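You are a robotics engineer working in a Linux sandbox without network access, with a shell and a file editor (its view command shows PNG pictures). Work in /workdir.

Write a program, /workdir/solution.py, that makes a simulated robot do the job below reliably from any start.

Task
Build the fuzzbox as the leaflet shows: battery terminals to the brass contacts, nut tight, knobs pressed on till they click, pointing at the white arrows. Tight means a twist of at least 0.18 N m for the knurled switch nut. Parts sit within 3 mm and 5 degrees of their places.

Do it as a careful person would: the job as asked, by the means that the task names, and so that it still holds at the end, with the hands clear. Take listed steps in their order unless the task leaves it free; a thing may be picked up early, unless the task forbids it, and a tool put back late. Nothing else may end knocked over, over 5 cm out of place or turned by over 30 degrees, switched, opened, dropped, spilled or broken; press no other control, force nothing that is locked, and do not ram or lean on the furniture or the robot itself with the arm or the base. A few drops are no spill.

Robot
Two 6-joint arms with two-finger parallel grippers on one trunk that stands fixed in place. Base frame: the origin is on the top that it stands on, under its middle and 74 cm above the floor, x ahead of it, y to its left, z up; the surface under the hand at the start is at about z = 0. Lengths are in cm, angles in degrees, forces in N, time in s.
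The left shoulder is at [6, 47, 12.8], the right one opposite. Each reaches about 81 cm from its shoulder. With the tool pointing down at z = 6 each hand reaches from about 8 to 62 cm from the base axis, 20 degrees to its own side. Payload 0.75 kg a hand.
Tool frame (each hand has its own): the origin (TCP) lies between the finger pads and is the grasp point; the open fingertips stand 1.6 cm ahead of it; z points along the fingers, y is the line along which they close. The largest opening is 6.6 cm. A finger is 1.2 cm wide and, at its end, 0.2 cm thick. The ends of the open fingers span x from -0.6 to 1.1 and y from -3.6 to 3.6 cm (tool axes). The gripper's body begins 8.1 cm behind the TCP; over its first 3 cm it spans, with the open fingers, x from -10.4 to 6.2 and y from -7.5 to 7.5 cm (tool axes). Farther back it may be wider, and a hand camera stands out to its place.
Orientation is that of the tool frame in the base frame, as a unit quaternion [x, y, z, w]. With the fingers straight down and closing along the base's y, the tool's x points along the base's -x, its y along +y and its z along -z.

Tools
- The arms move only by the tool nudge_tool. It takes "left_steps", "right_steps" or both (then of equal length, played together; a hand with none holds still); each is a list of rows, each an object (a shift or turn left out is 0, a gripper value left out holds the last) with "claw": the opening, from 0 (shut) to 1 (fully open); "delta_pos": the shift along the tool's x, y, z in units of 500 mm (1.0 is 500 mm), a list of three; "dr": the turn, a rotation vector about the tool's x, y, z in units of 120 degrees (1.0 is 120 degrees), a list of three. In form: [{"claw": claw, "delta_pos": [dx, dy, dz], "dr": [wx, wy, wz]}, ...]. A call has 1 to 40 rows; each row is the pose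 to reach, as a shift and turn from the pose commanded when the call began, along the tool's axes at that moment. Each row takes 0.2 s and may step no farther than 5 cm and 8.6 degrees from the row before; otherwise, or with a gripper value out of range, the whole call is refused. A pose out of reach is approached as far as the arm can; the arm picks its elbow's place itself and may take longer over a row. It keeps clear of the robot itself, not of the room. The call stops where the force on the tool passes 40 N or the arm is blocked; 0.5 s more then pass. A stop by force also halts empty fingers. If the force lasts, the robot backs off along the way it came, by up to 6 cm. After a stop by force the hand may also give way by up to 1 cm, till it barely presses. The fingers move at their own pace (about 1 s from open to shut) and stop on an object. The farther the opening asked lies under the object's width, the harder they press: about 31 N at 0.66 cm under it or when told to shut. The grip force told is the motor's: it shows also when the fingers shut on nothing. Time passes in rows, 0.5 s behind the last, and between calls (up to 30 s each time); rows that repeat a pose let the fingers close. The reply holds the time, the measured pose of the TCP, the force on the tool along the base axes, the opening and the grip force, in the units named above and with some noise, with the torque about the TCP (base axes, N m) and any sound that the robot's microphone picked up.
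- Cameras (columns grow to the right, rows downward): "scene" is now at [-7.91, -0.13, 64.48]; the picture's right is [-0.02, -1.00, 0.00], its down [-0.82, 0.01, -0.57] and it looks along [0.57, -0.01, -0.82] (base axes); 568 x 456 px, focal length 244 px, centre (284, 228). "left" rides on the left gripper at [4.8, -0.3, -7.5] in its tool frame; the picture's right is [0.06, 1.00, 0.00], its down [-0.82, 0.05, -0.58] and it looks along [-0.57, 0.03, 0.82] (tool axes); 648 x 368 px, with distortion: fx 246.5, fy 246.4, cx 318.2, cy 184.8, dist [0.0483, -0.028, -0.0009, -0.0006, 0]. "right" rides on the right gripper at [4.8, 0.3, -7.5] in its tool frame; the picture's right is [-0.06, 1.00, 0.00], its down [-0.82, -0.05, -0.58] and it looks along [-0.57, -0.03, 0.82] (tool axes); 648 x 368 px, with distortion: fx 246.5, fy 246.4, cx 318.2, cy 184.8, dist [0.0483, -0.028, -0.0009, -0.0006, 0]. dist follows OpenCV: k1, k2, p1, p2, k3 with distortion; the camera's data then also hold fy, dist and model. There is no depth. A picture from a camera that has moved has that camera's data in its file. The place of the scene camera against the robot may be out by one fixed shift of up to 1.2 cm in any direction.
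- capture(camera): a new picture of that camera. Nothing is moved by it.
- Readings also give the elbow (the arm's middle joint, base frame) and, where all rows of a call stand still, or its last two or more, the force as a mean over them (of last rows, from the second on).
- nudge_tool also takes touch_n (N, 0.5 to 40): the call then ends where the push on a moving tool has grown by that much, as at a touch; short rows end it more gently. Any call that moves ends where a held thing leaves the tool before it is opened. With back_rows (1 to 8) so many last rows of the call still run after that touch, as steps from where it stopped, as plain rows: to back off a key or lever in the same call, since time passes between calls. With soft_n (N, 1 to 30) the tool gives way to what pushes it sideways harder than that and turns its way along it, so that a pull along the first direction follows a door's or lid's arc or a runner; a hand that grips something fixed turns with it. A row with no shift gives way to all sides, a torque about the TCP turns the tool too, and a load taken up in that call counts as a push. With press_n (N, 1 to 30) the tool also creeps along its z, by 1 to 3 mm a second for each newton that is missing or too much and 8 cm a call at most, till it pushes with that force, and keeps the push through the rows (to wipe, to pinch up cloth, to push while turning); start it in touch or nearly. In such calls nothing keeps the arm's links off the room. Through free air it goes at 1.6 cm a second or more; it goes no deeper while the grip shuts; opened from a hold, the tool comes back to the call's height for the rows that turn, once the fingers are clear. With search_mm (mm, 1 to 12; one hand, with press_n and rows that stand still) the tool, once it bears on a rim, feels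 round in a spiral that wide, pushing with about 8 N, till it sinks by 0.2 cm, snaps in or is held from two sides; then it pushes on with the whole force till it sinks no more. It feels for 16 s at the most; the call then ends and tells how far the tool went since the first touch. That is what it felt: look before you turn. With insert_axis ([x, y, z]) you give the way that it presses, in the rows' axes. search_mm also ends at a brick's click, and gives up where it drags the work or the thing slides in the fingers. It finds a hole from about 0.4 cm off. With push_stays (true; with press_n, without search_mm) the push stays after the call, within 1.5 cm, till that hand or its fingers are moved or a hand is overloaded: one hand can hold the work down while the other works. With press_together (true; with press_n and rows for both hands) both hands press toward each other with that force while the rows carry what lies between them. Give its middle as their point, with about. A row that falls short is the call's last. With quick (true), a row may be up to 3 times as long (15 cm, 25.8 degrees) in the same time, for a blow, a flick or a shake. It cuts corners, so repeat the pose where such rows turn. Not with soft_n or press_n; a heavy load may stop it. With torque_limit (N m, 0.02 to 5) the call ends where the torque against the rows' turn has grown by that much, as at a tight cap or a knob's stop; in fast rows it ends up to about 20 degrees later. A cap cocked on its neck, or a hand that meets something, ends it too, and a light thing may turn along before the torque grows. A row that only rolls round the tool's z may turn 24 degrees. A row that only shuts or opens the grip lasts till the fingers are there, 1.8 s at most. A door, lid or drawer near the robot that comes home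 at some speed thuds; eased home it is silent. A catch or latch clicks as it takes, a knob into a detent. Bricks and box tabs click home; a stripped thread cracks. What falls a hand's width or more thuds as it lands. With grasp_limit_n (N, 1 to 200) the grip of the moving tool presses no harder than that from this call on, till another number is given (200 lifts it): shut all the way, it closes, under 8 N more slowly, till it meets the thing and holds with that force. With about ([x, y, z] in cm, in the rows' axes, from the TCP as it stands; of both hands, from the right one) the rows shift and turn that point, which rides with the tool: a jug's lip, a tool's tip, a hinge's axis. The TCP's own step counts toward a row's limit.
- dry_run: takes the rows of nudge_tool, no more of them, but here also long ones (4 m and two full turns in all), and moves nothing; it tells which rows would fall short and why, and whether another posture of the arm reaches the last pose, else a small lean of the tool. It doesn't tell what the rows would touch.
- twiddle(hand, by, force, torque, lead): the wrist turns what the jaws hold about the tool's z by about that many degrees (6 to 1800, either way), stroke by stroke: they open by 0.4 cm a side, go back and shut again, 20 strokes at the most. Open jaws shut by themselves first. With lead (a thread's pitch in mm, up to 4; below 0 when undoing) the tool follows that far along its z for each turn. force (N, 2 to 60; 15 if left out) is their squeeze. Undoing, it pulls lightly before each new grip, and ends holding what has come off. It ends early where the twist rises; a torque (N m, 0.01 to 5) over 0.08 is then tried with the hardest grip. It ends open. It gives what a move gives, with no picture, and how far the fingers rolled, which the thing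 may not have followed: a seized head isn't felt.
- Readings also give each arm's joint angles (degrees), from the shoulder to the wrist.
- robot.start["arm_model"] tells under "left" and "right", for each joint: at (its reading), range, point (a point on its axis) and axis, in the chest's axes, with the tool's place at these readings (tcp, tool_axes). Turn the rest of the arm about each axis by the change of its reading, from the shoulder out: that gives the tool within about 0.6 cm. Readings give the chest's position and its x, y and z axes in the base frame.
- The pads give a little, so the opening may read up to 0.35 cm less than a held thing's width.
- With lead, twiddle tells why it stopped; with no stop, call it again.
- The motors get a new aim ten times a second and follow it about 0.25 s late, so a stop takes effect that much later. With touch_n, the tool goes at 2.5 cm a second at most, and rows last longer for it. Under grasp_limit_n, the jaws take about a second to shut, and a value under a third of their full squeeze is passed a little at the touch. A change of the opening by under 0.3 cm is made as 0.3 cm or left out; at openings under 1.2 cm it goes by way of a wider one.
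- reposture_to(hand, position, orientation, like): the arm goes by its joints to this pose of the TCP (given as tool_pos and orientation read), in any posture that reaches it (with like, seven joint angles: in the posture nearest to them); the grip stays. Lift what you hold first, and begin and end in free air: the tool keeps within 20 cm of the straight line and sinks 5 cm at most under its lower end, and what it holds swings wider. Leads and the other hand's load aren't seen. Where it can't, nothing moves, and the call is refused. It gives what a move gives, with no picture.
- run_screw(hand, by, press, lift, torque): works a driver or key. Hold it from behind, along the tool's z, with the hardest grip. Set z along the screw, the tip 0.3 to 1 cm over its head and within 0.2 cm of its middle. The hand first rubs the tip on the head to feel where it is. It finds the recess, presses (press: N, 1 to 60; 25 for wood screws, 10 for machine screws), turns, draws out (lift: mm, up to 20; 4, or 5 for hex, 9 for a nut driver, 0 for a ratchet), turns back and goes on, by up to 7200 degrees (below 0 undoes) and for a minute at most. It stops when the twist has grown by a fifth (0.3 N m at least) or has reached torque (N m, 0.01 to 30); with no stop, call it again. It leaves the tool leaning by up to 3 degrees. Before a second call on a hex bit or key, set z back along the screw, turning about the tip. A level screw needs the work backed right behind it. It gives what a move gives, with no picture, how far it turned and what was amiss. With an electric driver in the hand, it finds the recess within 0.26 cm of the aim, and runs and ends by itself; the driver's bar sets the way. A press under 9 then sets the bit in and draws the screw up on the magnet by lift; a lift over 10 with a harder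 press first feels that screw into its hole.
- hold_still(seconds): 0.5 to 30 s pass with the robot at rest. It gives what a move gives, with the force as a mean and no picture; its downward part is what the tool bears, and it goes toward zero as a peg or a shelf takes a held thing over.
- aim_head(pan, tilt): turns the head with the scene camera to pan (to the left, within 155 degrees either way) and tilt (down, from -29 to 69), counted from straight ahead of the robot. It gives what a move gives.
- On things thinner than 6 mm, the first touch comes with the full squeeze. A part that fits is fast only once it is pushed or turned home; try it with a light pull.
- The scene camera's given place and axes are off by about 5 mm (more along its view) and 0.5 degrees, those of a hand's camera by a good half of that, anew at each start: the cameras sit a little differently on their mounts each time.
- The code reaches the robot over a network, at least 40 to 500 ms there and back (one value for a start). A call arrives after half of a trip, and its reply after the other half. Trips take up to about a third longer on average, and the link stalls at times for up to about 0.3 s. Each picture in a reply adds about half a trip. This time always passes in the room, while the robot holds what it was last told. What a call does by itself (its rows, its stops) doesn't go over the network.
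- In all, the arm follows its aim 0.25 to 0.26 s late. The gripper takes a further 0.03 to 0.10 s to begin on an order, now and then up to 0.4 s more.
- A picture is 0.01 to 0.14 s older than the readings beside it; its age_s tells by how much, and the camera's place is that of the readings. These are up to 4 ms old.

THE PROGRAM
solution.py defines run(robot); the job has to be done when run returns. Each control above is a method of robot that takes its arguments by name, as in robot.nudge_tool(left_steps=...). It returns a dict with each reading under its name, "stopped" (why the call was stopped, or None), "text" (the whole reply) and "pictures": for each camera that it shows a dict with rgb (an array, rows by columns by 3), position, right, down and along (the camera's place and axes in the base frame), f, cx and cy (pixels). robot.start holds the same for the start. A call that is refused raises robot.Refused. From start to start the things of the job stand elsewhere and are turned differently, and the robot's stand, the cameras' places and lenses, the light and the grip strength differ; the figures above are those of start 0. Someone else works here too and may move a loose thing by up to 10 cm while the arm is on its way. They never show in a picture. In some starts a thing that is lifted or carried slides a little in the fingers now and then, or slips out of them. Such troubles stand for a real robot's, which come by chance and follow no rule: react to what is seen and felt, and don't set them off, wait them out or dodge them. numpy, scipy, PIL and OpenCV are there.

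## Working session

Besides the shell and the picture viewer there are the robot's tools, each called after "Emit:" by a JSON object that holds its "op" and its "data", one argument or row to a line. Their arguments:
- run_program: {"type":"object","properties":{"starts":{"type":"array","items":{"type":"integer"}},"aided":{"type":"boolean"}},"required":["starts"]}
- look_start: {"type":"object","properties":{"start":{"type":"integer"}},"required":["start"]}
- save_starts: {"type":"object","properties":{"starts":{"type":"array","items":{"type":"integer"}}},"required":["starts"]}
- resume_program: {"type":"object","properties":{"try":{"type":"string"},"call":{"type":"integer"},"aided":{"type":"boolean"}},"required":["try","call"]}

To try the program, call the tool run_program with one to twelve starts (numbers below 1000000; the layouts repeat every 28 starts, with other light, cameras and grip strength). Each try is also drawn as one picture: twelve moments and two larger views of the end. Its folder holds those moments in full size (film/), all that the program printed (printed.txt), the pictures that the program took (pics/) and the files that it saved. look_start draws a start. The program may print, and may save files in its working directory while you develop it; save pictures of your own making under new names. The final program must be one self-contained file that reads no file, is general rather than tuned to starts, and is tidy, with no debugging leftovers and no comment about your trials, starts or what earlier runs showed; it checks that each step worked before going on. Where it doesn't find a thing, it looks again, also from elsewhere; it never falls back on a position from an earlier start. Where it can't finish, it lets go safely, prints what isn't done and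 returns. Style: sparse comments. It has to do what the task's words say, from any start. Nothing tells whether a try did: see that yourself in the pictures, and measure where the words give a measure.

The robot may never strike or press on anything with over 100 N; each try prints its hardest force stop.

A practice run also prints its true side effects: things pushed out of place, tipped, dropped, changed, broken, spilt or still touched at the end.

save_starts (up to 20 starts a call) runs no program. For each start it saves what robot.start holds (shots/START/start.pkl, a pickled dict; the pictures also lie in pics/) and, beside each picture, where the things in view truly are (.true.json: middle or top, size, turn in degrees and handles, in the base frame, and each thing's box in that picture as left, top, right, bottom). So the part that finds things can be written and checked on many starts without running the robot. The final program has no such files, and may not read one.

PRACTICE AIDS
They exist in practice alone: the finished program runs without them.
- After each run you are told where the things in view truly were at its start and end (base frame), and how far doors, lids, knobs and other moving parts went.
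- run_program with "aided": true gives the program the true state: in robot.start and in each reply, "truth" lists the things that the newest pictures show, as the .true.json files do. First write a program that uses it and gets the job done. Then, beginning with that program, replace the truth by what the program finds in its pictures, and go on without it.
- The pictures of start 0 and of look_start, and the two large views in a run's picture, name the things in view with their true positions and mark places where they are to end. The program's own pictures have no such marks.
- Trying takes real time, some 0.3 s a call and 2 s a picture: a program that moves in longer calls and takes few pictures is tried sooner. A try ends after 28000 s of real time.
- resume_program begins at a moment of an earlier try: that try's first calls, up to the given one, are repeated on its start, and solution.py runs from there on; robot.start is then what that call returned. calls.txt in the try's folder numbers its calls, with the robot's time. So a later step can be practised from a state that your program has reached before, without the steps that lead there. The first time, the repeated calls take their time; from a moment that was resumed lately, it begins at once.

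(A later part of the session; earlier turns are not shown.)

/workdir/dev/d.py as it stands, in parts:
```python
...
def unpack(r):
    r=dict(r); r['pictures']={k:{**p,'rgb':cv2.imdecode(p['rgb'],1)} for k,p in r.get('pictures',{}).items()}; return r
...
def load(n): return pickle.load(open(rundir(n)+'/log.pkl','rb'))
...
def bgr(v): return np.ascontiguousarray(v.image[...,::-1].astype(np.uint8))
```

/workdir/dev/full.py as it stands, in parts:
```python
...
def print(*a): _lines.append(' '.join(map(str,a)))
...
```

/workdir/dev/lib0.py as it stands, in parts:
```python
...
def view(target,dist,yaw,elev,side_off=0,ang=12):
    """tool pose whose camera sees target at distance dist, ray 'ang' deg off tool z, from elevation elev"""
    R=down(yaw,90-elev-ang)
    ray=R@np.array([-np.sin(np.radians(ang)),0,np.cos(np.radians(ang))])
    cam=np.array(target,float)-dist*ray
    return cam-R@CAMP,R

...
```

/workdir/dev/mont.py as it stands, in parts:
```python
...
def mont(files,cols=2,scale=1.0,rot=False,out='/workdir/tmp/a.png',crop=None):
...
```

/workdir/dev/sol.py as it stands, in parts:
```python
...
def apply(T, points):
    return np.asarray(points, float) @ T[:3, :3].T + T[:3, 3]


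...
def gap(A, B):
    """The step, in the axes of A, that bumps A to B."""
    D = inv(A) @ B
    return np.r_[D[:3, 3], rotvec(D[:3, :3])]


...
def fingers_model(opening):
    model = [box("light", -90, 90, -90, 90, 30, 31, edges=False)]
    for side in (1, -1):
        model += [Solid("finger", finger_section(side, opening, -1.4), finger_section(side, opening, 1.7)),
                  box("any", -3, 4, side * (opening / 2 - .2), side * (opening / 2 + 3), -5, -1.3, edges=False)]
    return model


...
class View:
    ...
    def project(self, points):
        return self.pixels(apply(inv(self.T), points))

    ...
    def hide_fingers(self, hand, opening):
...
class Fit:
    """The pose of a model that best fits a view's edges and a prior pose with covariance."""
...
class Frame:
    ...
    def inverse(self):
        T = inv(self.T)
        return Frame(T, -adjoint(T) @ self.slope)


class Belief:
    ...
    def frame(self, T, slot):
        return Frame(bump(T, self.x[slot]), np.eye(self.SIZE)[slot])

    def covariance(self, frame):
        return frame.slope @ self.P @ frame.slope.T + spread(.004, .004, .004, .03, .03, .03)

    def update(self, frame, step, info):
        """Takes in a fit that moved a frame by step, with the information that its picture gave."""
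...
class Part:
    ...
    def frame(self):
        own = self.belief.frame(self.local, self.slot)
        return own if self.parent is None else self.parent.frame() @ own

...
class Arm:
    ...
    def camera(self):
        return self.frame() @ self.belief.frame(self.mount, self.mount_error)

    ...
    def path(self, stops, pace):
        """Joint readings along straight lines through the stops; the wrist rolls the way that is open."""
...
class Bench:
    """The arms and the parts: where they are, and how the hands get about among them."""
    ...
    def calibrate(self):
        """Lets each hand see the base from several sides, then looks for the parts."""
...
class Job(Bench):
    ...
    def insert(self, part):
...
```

```bash
cd /workdir && cat dev/d.py; cat dev/multi.py; cat tmp/ori.py; grep -n "def finger_section" -A32 src/2_models.py
```

```text
import sys,pickle,glob,json,os; sys.path.insert(0,'/workdir/dev')
from sol import *
from mont import mont
np.set_printoptions(precision=2,suppress=True,linewidth=200)
def unpack(r):
    r=dict(r); r['pictures']={k:{**p,'rgb':cv2.imdecode(p['rgb'],1)} for k,p in r.get('pictures',{}).items()}; return r
def rundir(n):
    n=str(n).split(':'); return sorted(glob.glob(f'/workdir/runs/{int(n[0]):03d}_start'+(n[1] if len(n)>1 else '*')))[0]
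def load(n): return pickle.load(open(rundir(n)+'/log.pkl','rb'))
def shot(s):
    return pickle.load(open(f'/workdir/shots/{s}/start.pkl','rb')), json.load(open(glob.glob(f'/workdir/shots/{s}/pics/*scene*.true.json')[0]))['things']
def bgr(v): return np.ascontiguousarray(v.image[...,::-1].astype(np.uint8))
"""multi.py [-s S] [-k x0 y0 x1 y1] [-c C] [-p] run:start/n ..."""
import sys; sys.path.insert(0,'/workdir/dev')
from d import *
import argparse
a=argparse.ArgumentParser(); a.add_argument('n',nargs='+'); a.add_argument('-c',type=int,default=3); a.add_argument('-s',type=float,default=1.); a.add_argument('-k',type=int,nargs=4); a.add_argument('-p',action='store_true'); a=a.parse_args()
ims=[]; Ls={}
for w in a.n:
    r,n=w.split('/'); n=int(n); L=Ls.setdefault(r,None) or load(r); Ls[r]=L
    e=[e for e in L if e.get('n',0)>=n and e['name']=='capture'][0]; n=e['n']; w=f'{r}/{n}'; im=list(unpack(e['reply'])['pictures'].values())[0]['rgb'][...,::-1]
    im=cv2.resize(np.ascontiguousarray(im),None,fx=a.s,fy=a.s,interpolation=cv2.INTER_CUBIC)
    for f in L:
        if f.get('n')==n and f.get('kind')=='fit' and not a.p:
            for p,h in zip(f['uv'],f['found']): cv2.circle(im,tuple(np.round(((p+.5)*a.s-.5)*16).astype(int)),12,(0,255,0) if h else (0,0,255),-1,cv2.LINE_AA,4)
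    if a.k: im=im[int(a.k[1]*a.s):int(a.k[3]*a.s),int(a.k[0]*a.s):int(a.k[2]*a.s)].copy()
    cv2.putText(im,w,(5,18),0,.6,(0,255,255),2); ims.append(im)
mont(ims,a.c)
import sys; sys.path.insert(0,'/workdir/dev')
from d import *
class Replay:
    Refused=RuntimeError
    def __init__(s,L): s.calls=[e for e in L if e['name'] not in('note',)]; s.start=unpack(s.calls[0]['reply']); s.i=0
    def __getattr__(s,name):
        def f(**k):
            s.i+=1; e=s.calls[s.i]; assert e['name']==name,(e['name'],name); return unpack(e['reply'])
        return f
class Done(Exception): pass
def track(s,view,part,*a):
    out=[]
    for yaw in (0,180):
        was=part.local; part.local=was@flat(yaw=yaw); f=s.fit(view,part); part.local=was; out.append((round(f.merit),int(f.count),round(float(f.share),2)))
    print(out,flush=True); raise Done
Bench.track=track
for r in sys.argv[1:]:
    try: Job(Replay(load(r))).calibrate()
    except Done: pass
189:def finger_section(side, opening, z):
190-    """Corners of a finger's cross section at height z of the tool frame."""
191-    x0, x1, y0, y1 = np.array([-.127, .866, -.025, .1]) + (1.7 - z) * np.array([-.362, .224, .102, .39])
192-    return oblong(x0, x1, side * (opening / 2 + y0), side * (opening / 2 + y1), z)
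193-
194-
195-def fingers_model(opening):
196-    model = [box("light", -90, 90, -90, 90, 30, 31, edges=False)]
197-    for side in (1, -1):
198-        model += [Solid("finger", finger_section(side, opening, -1.4), finger_section(side, opening, 1.7)),
199-                  box("any", -3, 4, side * (opening / 2 - .2), side * (opening / 2 + 3), -5, -1.3, edges=False)]
200-    return model
201-
202-
203-def cast(scene, eye, rays):
204-    """Distance to, and paint of, the first solid along each ray."""
205-    nearest, paint = np.full(len(rays), np.inf), np.zeros(len(rays), int)
206-    for model, T in scene:
207-        origin, directions = apply(inv(T), eye), (rays @ T[:3, :3]).T
208-        for solid in model:
209-            slope = solid.normals @ directions
210-            t = (solid.offsets - solid.normals @ origin)[:, None] / np.where(abs(slope) < 1e-9, 1e-9, slope)
211-            enter, leave = np.where(slope < 0, t, -np.inf).max(0), np.where(slope < 0, np.inf, t).min(0)
212-            hit = (enter < leave) & (enter > 0) & (enter < nearest)
213-            nearest[hit], paint[hit] = enter[hit], solid.paint
214-    return nearest, paint
215-
216-
```

```bash
cd /workdir && cat src/3_vision.py | sed -n 1,260p
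```

```text
# ---------------------------------------------------------------- pictures

def sample(image, uv):
    grid = uv.astype(np.float32).reshape(len(uv), -1, 2)
    values = cv2.remap(image, grid[..., 0], grid[..., 1], cv2.INTER_LINEAR, borderMode=cv2.BORDER_REPLICATE)
    return values.reshape(*uv.shape[:-1], -1)


def fill_hull(mask, uv):
    cv2.fillConvexPoly(mask, cv2.convexHull(np.round(uv).astype(np.int32)), 1)


def camera_pose(picture):
    axes = np.array([picture["right"], picture["down"], picture["along"]]).T
    return pose(picture["position"], Rotation.from_matrix(axes).as_matrix())


class View:
    def __init__(self, picture):
        self.image = picture["rgb"].astype(np.float32)
        self.tone = tone(cv2.GaussianBlur(self.image, (0, 0), .7))
        self.focal = np.array([picture["f"], picture.get("fy", picture["f"])])
        self.centre = np.array([picture["cx"], picture["cy"]])
        self.distortion = np.array(picture.get("dist", np.zeros(5)), float)
        self.T = camera_pose(picture)
        self.free = np.ones(self.image.shape[:2], bool)

    def pixels(self, points):
        u, v = np.moveaxis(points[..., :2] / np.maximum(points[..., 2:], .3), -1, 0)
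        k1, k2, p1, p2, k3 = self.distortion
        r2 = np.minimum(u * u + v * v, 3)
        radial = 1 + r2 * (k1 + r2 * (k2 + r2 * k3))
        return self.centre + self.focal * np.stack([u * radial + 2 * p1 * u * v + p2 * (r2 + 2 * u * u),
                                                    v * radial + 2 * p2 * u * v + p1 * (r2 + 2 * v * v)], -1)

    def project(self, points):
        return self.pixels(apply(inv(self.T), points))

    def rays(self, uv):
        K = np.array([[self.focal[0], 0, self.centre[0]], [0, self.focal[1], self.centre[1]], [0, 0, 1]])
        xy = cv2.undistortPoints(np.array(uv, float).reshape(-1, 1, 2), K, self.distortion).reshape(-1, 2)
        return np.c_[xy, np.ones(len(xy))] @ self.T[:3, :3].T

    def on_level(self, uv, z):
        rays = self.rays(uv)
        return self.T[:3, 3] + rays * (z - self.T[2, 3]) / np.minimum(rays[:, 2:], -1e-3)

    def shows(self, uv):
        size = np.array(self.free.shape[::-1])
        i = np.clip(np.round(uv).astype(int), 0, size - 1)
        return ((uv > 3) & (uv < size - 4)).all(-1) & self.free[i[..., 1], i[..., 0]]

    def hide_fingers(self, hand, opening):
        mask = np.zeros(self.free.shape, np.uint8)
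        for side in (1, -1):
            wedge = finger_section(side, opening, 1.7) + finger_section(side, opening, -4.6)
            root = [(x, side * y, z) for x, z in ((1.8, -2.4), (-2.4, -4.6)) for y in (opening / 2 + .7, 12)]
            for corners in (wedge, root):
                fill_hull(mask, self.project(apply(hand, corners)))
        self.free = cv2.dilate(mask, np.ones((9, 9), np.uint8)) == 0


class Edges:
    """The edge points of a model that a view should show, with the colour step across each."""

    def __init__(self, view, model, T, others, spacing=2.5):
        eye, to_camera = view.T[:3, 3], inv(view.T) @ T
        solids = [solid for solid in model if solid.edges]
        outlines = [solid.outline(apply(inv(T), eye)) for solid in solids]
        points, tangents = (np.vstack(column) for column in zip(*outlines))
        own, trust = np.repeat([(solid.paint, solid.edges) for solid in solids], [len(p) for p, _ in outlines], 0).T
        seen = apply(to_camera, points)
        uv = view.pixels(seen)
        along = view.pixels(seen + .01 * tangents @ to_camera[:3, :3].T) - uv
        index = np.flatnonzero((seen[:, 2] > 2) & view.shows(uv) & (norm(along) * seen[:, 2] > .002 * view.focal[0]))

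        world = apply(T, points[index])
        depth, rays = norm(world - eye), unit(world - eye)
        across = unit(np.cross(rays, tangents[index] @ T[:3, :3].T))
        probes = rays + np.array([-2.4, -.6, .6, 2.4])[:, None, None] / view.focal[0] * across
        hit, paint = (a.reshape(4, -1) for a in cast([(model, T), *others], eye, probes.reshape(-1, 3)))
        paint[np.isinf(hit)] = PAINT["mat"]
        a, b, nearest = paint[1], paint[2], hit[1:3].min(0)
        step = TONE[b] - TONE[a]
        weights = step / (TONE_VAR[a] + TONE_VAR[b])
        contrast = (weights * step).sum(1)
        shiny = (a == PAINT["mirror"]) != (b == PAINT["mirror"])
        keep = np.flatnonzero((paint[0] == a) & (paint[3] == b) & ((contrast > 1.4) | shiny) & (abs(nearest - depth) < .3)
                              & ((a == own[index]) | (b == own[index])))
        cells = np.round(uv[index[keep]] / spacing).astype(int) @ [1, 1000] + (a[keep] * 30 + b[keep]) * 10 ** 6
        keep = keep[np.unique(cells, return_index=True)[1]]

        self.view, self.index = view, index[keep]
        self.points, self.uv, self.trust = points[self.index], uv[self.index], trust[self.index]
        self.weights, self.shiny = weights[keep] / np.maximum(contrast[keep, None], 1), shiny[keep]
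        normals = unit(along[self.index] @ [[0, 1], [-1, 0]])
        outward = ((view.project(world[keep] + .01 * across[keep]) - self.uv) * normals).sum(1)
        self.normals = normals * np.sign(outward)[:, None]

    def rise(self, steps):
        """How much of the expected colour step there is; at a mirror's rim any step counts."""
        return np.where(self.shiny[:, None], 1.2 * norm(steps), (steps * self.weights[:, None]).sum(2))

    def profiles(self, image, uv, reach):
        offsets = np.arange(-reach, reach + .25, .5)
        line = uv[:, None] + offsets[:, None] * self.normals[:, None]
        sideways = (self.normals @ [[0, 1], [-1, 0]])[:, None]
        return offsets, sum(sample(image, line + k * sideways) for k in (-1, 0, 1)) / 3

    def measure(self, reach):
        """How far along its normal each edge lies in the picture, and whether it is there at all."""
        offsets, tones = self.profiles(self.view.tone, self.uv, reach + 1.5)
        rise, offsets = self.rise(tones[:, 6:] - tones[:, :-6]), offsets[3:-3]
        peaks = np.zeros_like(rise)
        peaks[:, 1:-1] = rise[:, 1:-1] * (rise[:, 1:-1] >= rise[:, :-2]) * (rise[:, 1:-1] > rise[:, 2:])
        best = np.argmax(np.minimum(peaks, .9) * np.exp(-.5 * (offsets / reach) ** 2), 1)
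        shift = offsets[best]
        for _ in range(2):
            _, colours = self.profiles(self.view.image, self.uv + shift[:, None] * self.normals, 2.25)
            before = colours[:, :2].mean(1)
            jump = colours[:, -2:].mean(1) - before
            past = ((colours.mean(1) - before) * jump).sum(1) / np.maximum((jump * jump).sum(1), 1)
            shift = shift + np.clip(5 * (.5 - past), -1, 1)
        clear = (peaks[np.arange(len(best)), best] > .2) & (norm(jump) > 10)
        return shift, clear & self.view.shows(self.uv + shift[:, None] * self.normals)

    def linearise(self, T):
        to_camera = inv(self.view.T) @ T
        seen = apply(to_camera, self.points)
        uv = self.view.pixels(seen)
        slope = np.stack([((self.view.pixels(seen + .01 * axis) - uv) * self.normals).sum(1) / .01
                          for axis in to_camera[:3, :3].T], 1)
        return ((uv - self.uv) * self.normals).sum(1), np.c_[slope, np.cross(self.points, slope) * RAD]


class Fit:
    """The pose of a model that best fits a view's edges and a prior pose with covariance."""

    def __init__(self, view, model, prior, covariance, others=(), turns=None):
        self.T, self.info = prior, np.zeros((6, 6))
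        self.count = self.share = self.merit = self.surprise = 0
        stiffness = np.linalg.inv(covariance)
        edges = Edges(view, model, prior, others, spacing=5)
        if len(edges.uv) < 6:
            return
        slope = edges.linearise(prior)[1]
        doubt = np.sqrt(np.percentile(((slope @ covariance) * slope).sum(1), 80))
        if turns is None:
            step = min(10, 5 / RAD / (np.ptp(edges.uv, axis=0).max() / 2))
            count = int(2.5 * np.sqrt(covariance[5, 5]) / step + .5)
            turns = step * np.arange(-count, count + 1)
        if doubt > 1.5 or len(turns) > 1:
            self.search(view, model, others, stiffness, np.clip(3 * doubt, 8, 90), turns)
        for reach in (6, 4, 2.5, 2.5):
            edges = Edges(view, model, self.T, others)
            if len(edges.uv) < 8:
                return
            shift, clear = edges.measure(reach)
            for scale in np.maximum(1.3 * reach / np.array([1, 2, 3, 3]), 1.7):
                now, slope = edges.linearise(self.T)
                miss = shift - now
                weight = edges.trust * clear * np.maximum(1 - (miss / scale) ** 2, 0) ** 2
                weight *= 4 / max(1, weight.sum() / 40)
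                info = slope.T @ (slope * weight[:, None])
                pull = slope.T @ (weight * miss) - stiffness @ gap(prior, self.T)
                self.T = bump(self.T, np.linalg.solve(info + stiffness, pull))
        self.edges, self.found, self.info = edges, clear & (abs(miss) < 1.2), info
        self.count, self.share, self.merit = self.found.sum(), self.found.mean(), (self.found - .4).sum()
        step = gap(prior, self.T)
        self.surprise = np.sqrt(step @ stiffness @ step)

    def search(self, view, model, others, stiffness, reach, turns):
        steps = 2. * np.arange(-(reach // 2), reach // 2 + 1)
        shifts = np.stack(np.meshgrid(steps, steps), -1).reshape(-1, 2)
        soft, prior, best = cv2.GaussianBlur(view.tone, (0, 0), 1), self.T, -1
        for turn in turns:
            T = prior @ flat(yaw=turn)
            edges = Edges(view, model, T, others, spacing=5)
            if len(edges.uv) < 6:
                continue
            uv, across = edges.uv[:, None] + shifts, 2 * edges.normals[:, None]
            rise = edges.rise(sample(soft, uv + across) - sample(soft, uv - across))
            score = (np.clip(rise, -.1, .6) * view.shows(uv)).mean(0) * (1 - .15 * (norm(shifts) / reach) ** 2)
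            if score.max() > best:
                best, slope = score.max(), edges.linearise(T)[1]
                weighted = slope.T * 4 / len(slope)
                pull = weighted @ edges.normals @ shifts[score.argmax()]
                self.T = bump(T, np.linalg.solve(weighted @ slope + stiffness, pull))
```

```bash
cd /workdir && cat > tmp/fing.py <<'EOF'
import sys; sys.path.insert(0,'/workdir/dev')
from d import *
class Replay:
    Refused=RuntimeError
    def __init__(s,L): s.calls=[e for e in L if e['name'] not in('note',)]; s.start=unpack(s.calls[0]['reply']); s.i=0
    def __getattr__(s,name):
        def f(**k):
            s.i+=1; e=s.calls[s.i]; assert e['name']==name,(e['name'],name); return unpack(e['reply'])
        return f
ims=[]
def see_fingers(self, view):
    arm = view.arm
    hand = self.belief.frame(arm.mount, arm.mount_error).inverse()
    view.T, view.free[:] = arm.camera().T, True
    fit = Fit(view, fingers_model(arm.opening), arm.T, self.belief.covariance(hand), turns=[0])
    print(arm.side,'fingers n',fit.count,'sh %.2f su %.1f'%(fit.share,fit.surprise),gap(arm.T,fit.T),end=' ')
    im=cv2.resize(bgr(view),None,fx=2,fy=2,interpolation=cv2.INTER_CUBIC)
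    if fit.count:
        for p,h in zip(view.project(apply(fit.T,fit.edges.points)),fit.found): cv2.circle(im,tuple(np.round(((p+.5)*2-.5)*16).astype(int)),14,(0,255,0) if h else (0,0,255),-1,cv2.LINE_AA,4)
    ims.append(im[300:736,250:1050])
    if fit.count > 20 and fit.share > .7:
        self.belief.update(hand, gap(arm.T, fit.T), fit.info)
    print('mount',self.belief.x[arm.mount_error],flush=True)
    view.T = arm.camera().T
    view.hide_fingers(arm.T, arm.opening)
Bench.see_fingers=see_fingers
Bench.survey=lambda s:None
for r in sys.argv[1:]:
    print(r)
    j=Job(Replay(load(r)))
    try: j.calibrate()
    except AssertionError as e: print('assert',e)
    for a in j.arms: print(a.side,'mount',j.belief.x[a.mount_error],'offs',j.belief.x[a.offsets])
mont(ims[-6:],2)
EOF
python3 tmp/fing.py 55:17 58:73
```

```text
55:17
right fingers n 65 sh 0.97 su 1.6 [ 0.05  0.13 -0.27  0.04  0.03 -0.34] mount [-0.1  -0.11  0.25 -0.03 -0.16  0.27]
right fingers n 66 sh 0.99 su 0.6 [-0.   -0.   -0.01 -0.04  0.03 -0.08] mount [-0.1  -0.1   0.26  0.02 -0.19  0.31]
right fingers n 66 sh 0.99 su 0.5 [-0.    0.   -0.01 -0.03  0.   -0.02] mount [-0.11 -0.08  0.26  0.12 -0.14  0.33]
right fingers n 67 sh 1.00 su 0.4 [-0.    0.   -0.   -0.02  0.06 -0.02] mount [-0.11 -0.09  0.26  0.09 -0.13  0.34]
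left fingers n 40 sh 0.62 su 3.8 [ 0.08  0.04  0.19 -0.42 -0.12  1.01] mount [0. 0. 0. 0. 0. 0.]
left fingers n 41 sh 0.63 su 1.4 [ 0.13 -0.2   0.05  0.18  0.18  0.06] mount [ 0.03  0.   -0.01  0.02 -0.02 -0.  ]
left fingers n 65 sh 0.98 su 2.5 [ 0.04 -0.07 -0.27 -0.05  0.02  0.43] mount [ 0.07  0.02  0.39 -0.07  0.22 -0.31]
left fingers n 66 sh 1.00 su 1.0 [ 0.   -0.   -0.01  0.01  0.11  0.09] mount [ 0.07 -0.    0.4  -0.17  0.27 -0.36]
left mount [ 0.08 -0.01  0.39 -0.24  0.22 -0.37] offs [-0.28 -0.43  0.52  1.13  0.91 -0.97]
right mount [-0.12 -0.11  0.26 -0.04 -0.1   0.34] offs [-0.72 -1.21  1.14  3.99 -0.02 -0.01]
58:73
right fingers n 63 sh 0.95 su 1.8 [ 0.32  0.12 -0.2   0.02 -0.02 -0.19] mount [-0.09  0.15  0.35  0.02 -0.09  0.15]
right fingers n 64 sh 0.97 su 0.4 [-0.   -0.   -0.01 -0.06 -0.   -0.06] mount [-0.08  0.17  0.35  0.11 -0.15  0.16]
right fingers n 59 sh 0.89 su 0.8 [-0.    0.   -0.01 -0.03 -0.05 -0.01] mount [-0.08  0.18  0.35  0.2  -0.15  0.16]
right fingers n 66 sh 1.00 su 0.6 [ 0.    0.   -0.   -0.02  0.09 -0.03] mount [-0.08  0.16  0.35  0.1  -0.15  0.17]
left fingers n 56 sh 0.82 su 5.3 [-0.11  0.08 -0.6   0.48  0.06 -1.34] mount [-0.02 -0.45  0.42 -0.08 -0.36  1.2 ]
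left fingers n 53 sh 0.79 su 1.6 [-0.   -0.01 -0.01 -0.06  0.09 -0.24] mount [ 0.01 -0.46  0.42 -0.12 -0.54  1.3 ]
left fingers n 55 sh 0.81 su 0.8 [-0.   -0.01 -0.01 -0.02  0.07 -0.06] mount [ 0.   -0.45  0.41 -0.1  -0.5   1.33]
left fingers n 57 sh 0.84 su 1.1 [-0.   -0.01 -0.01 -0.03  0.07 -0.08] mount [ 0.   -0.47  0.41 -0.18 -0.5   1.36]
left fingers n 56 sh 0.84 su 0.9 [ 0.   -0.01 -0.01 -0.03  0.01 -0.06] mount [ 0.01 -0.47  0.42 -0.19 -0.55  1.37]
left mount [ 0.01 -0.47  0.42 -0.18 -0.53  1.38] offs [-1.46 -0.24 -1.12  2.14  0.95 -2.79]
right mount [-0.08  0.15  0.35 -0.01 -0.14  0.17] offs [-1.97 -1.16  1.22  3.86  0.03  0.09]
```

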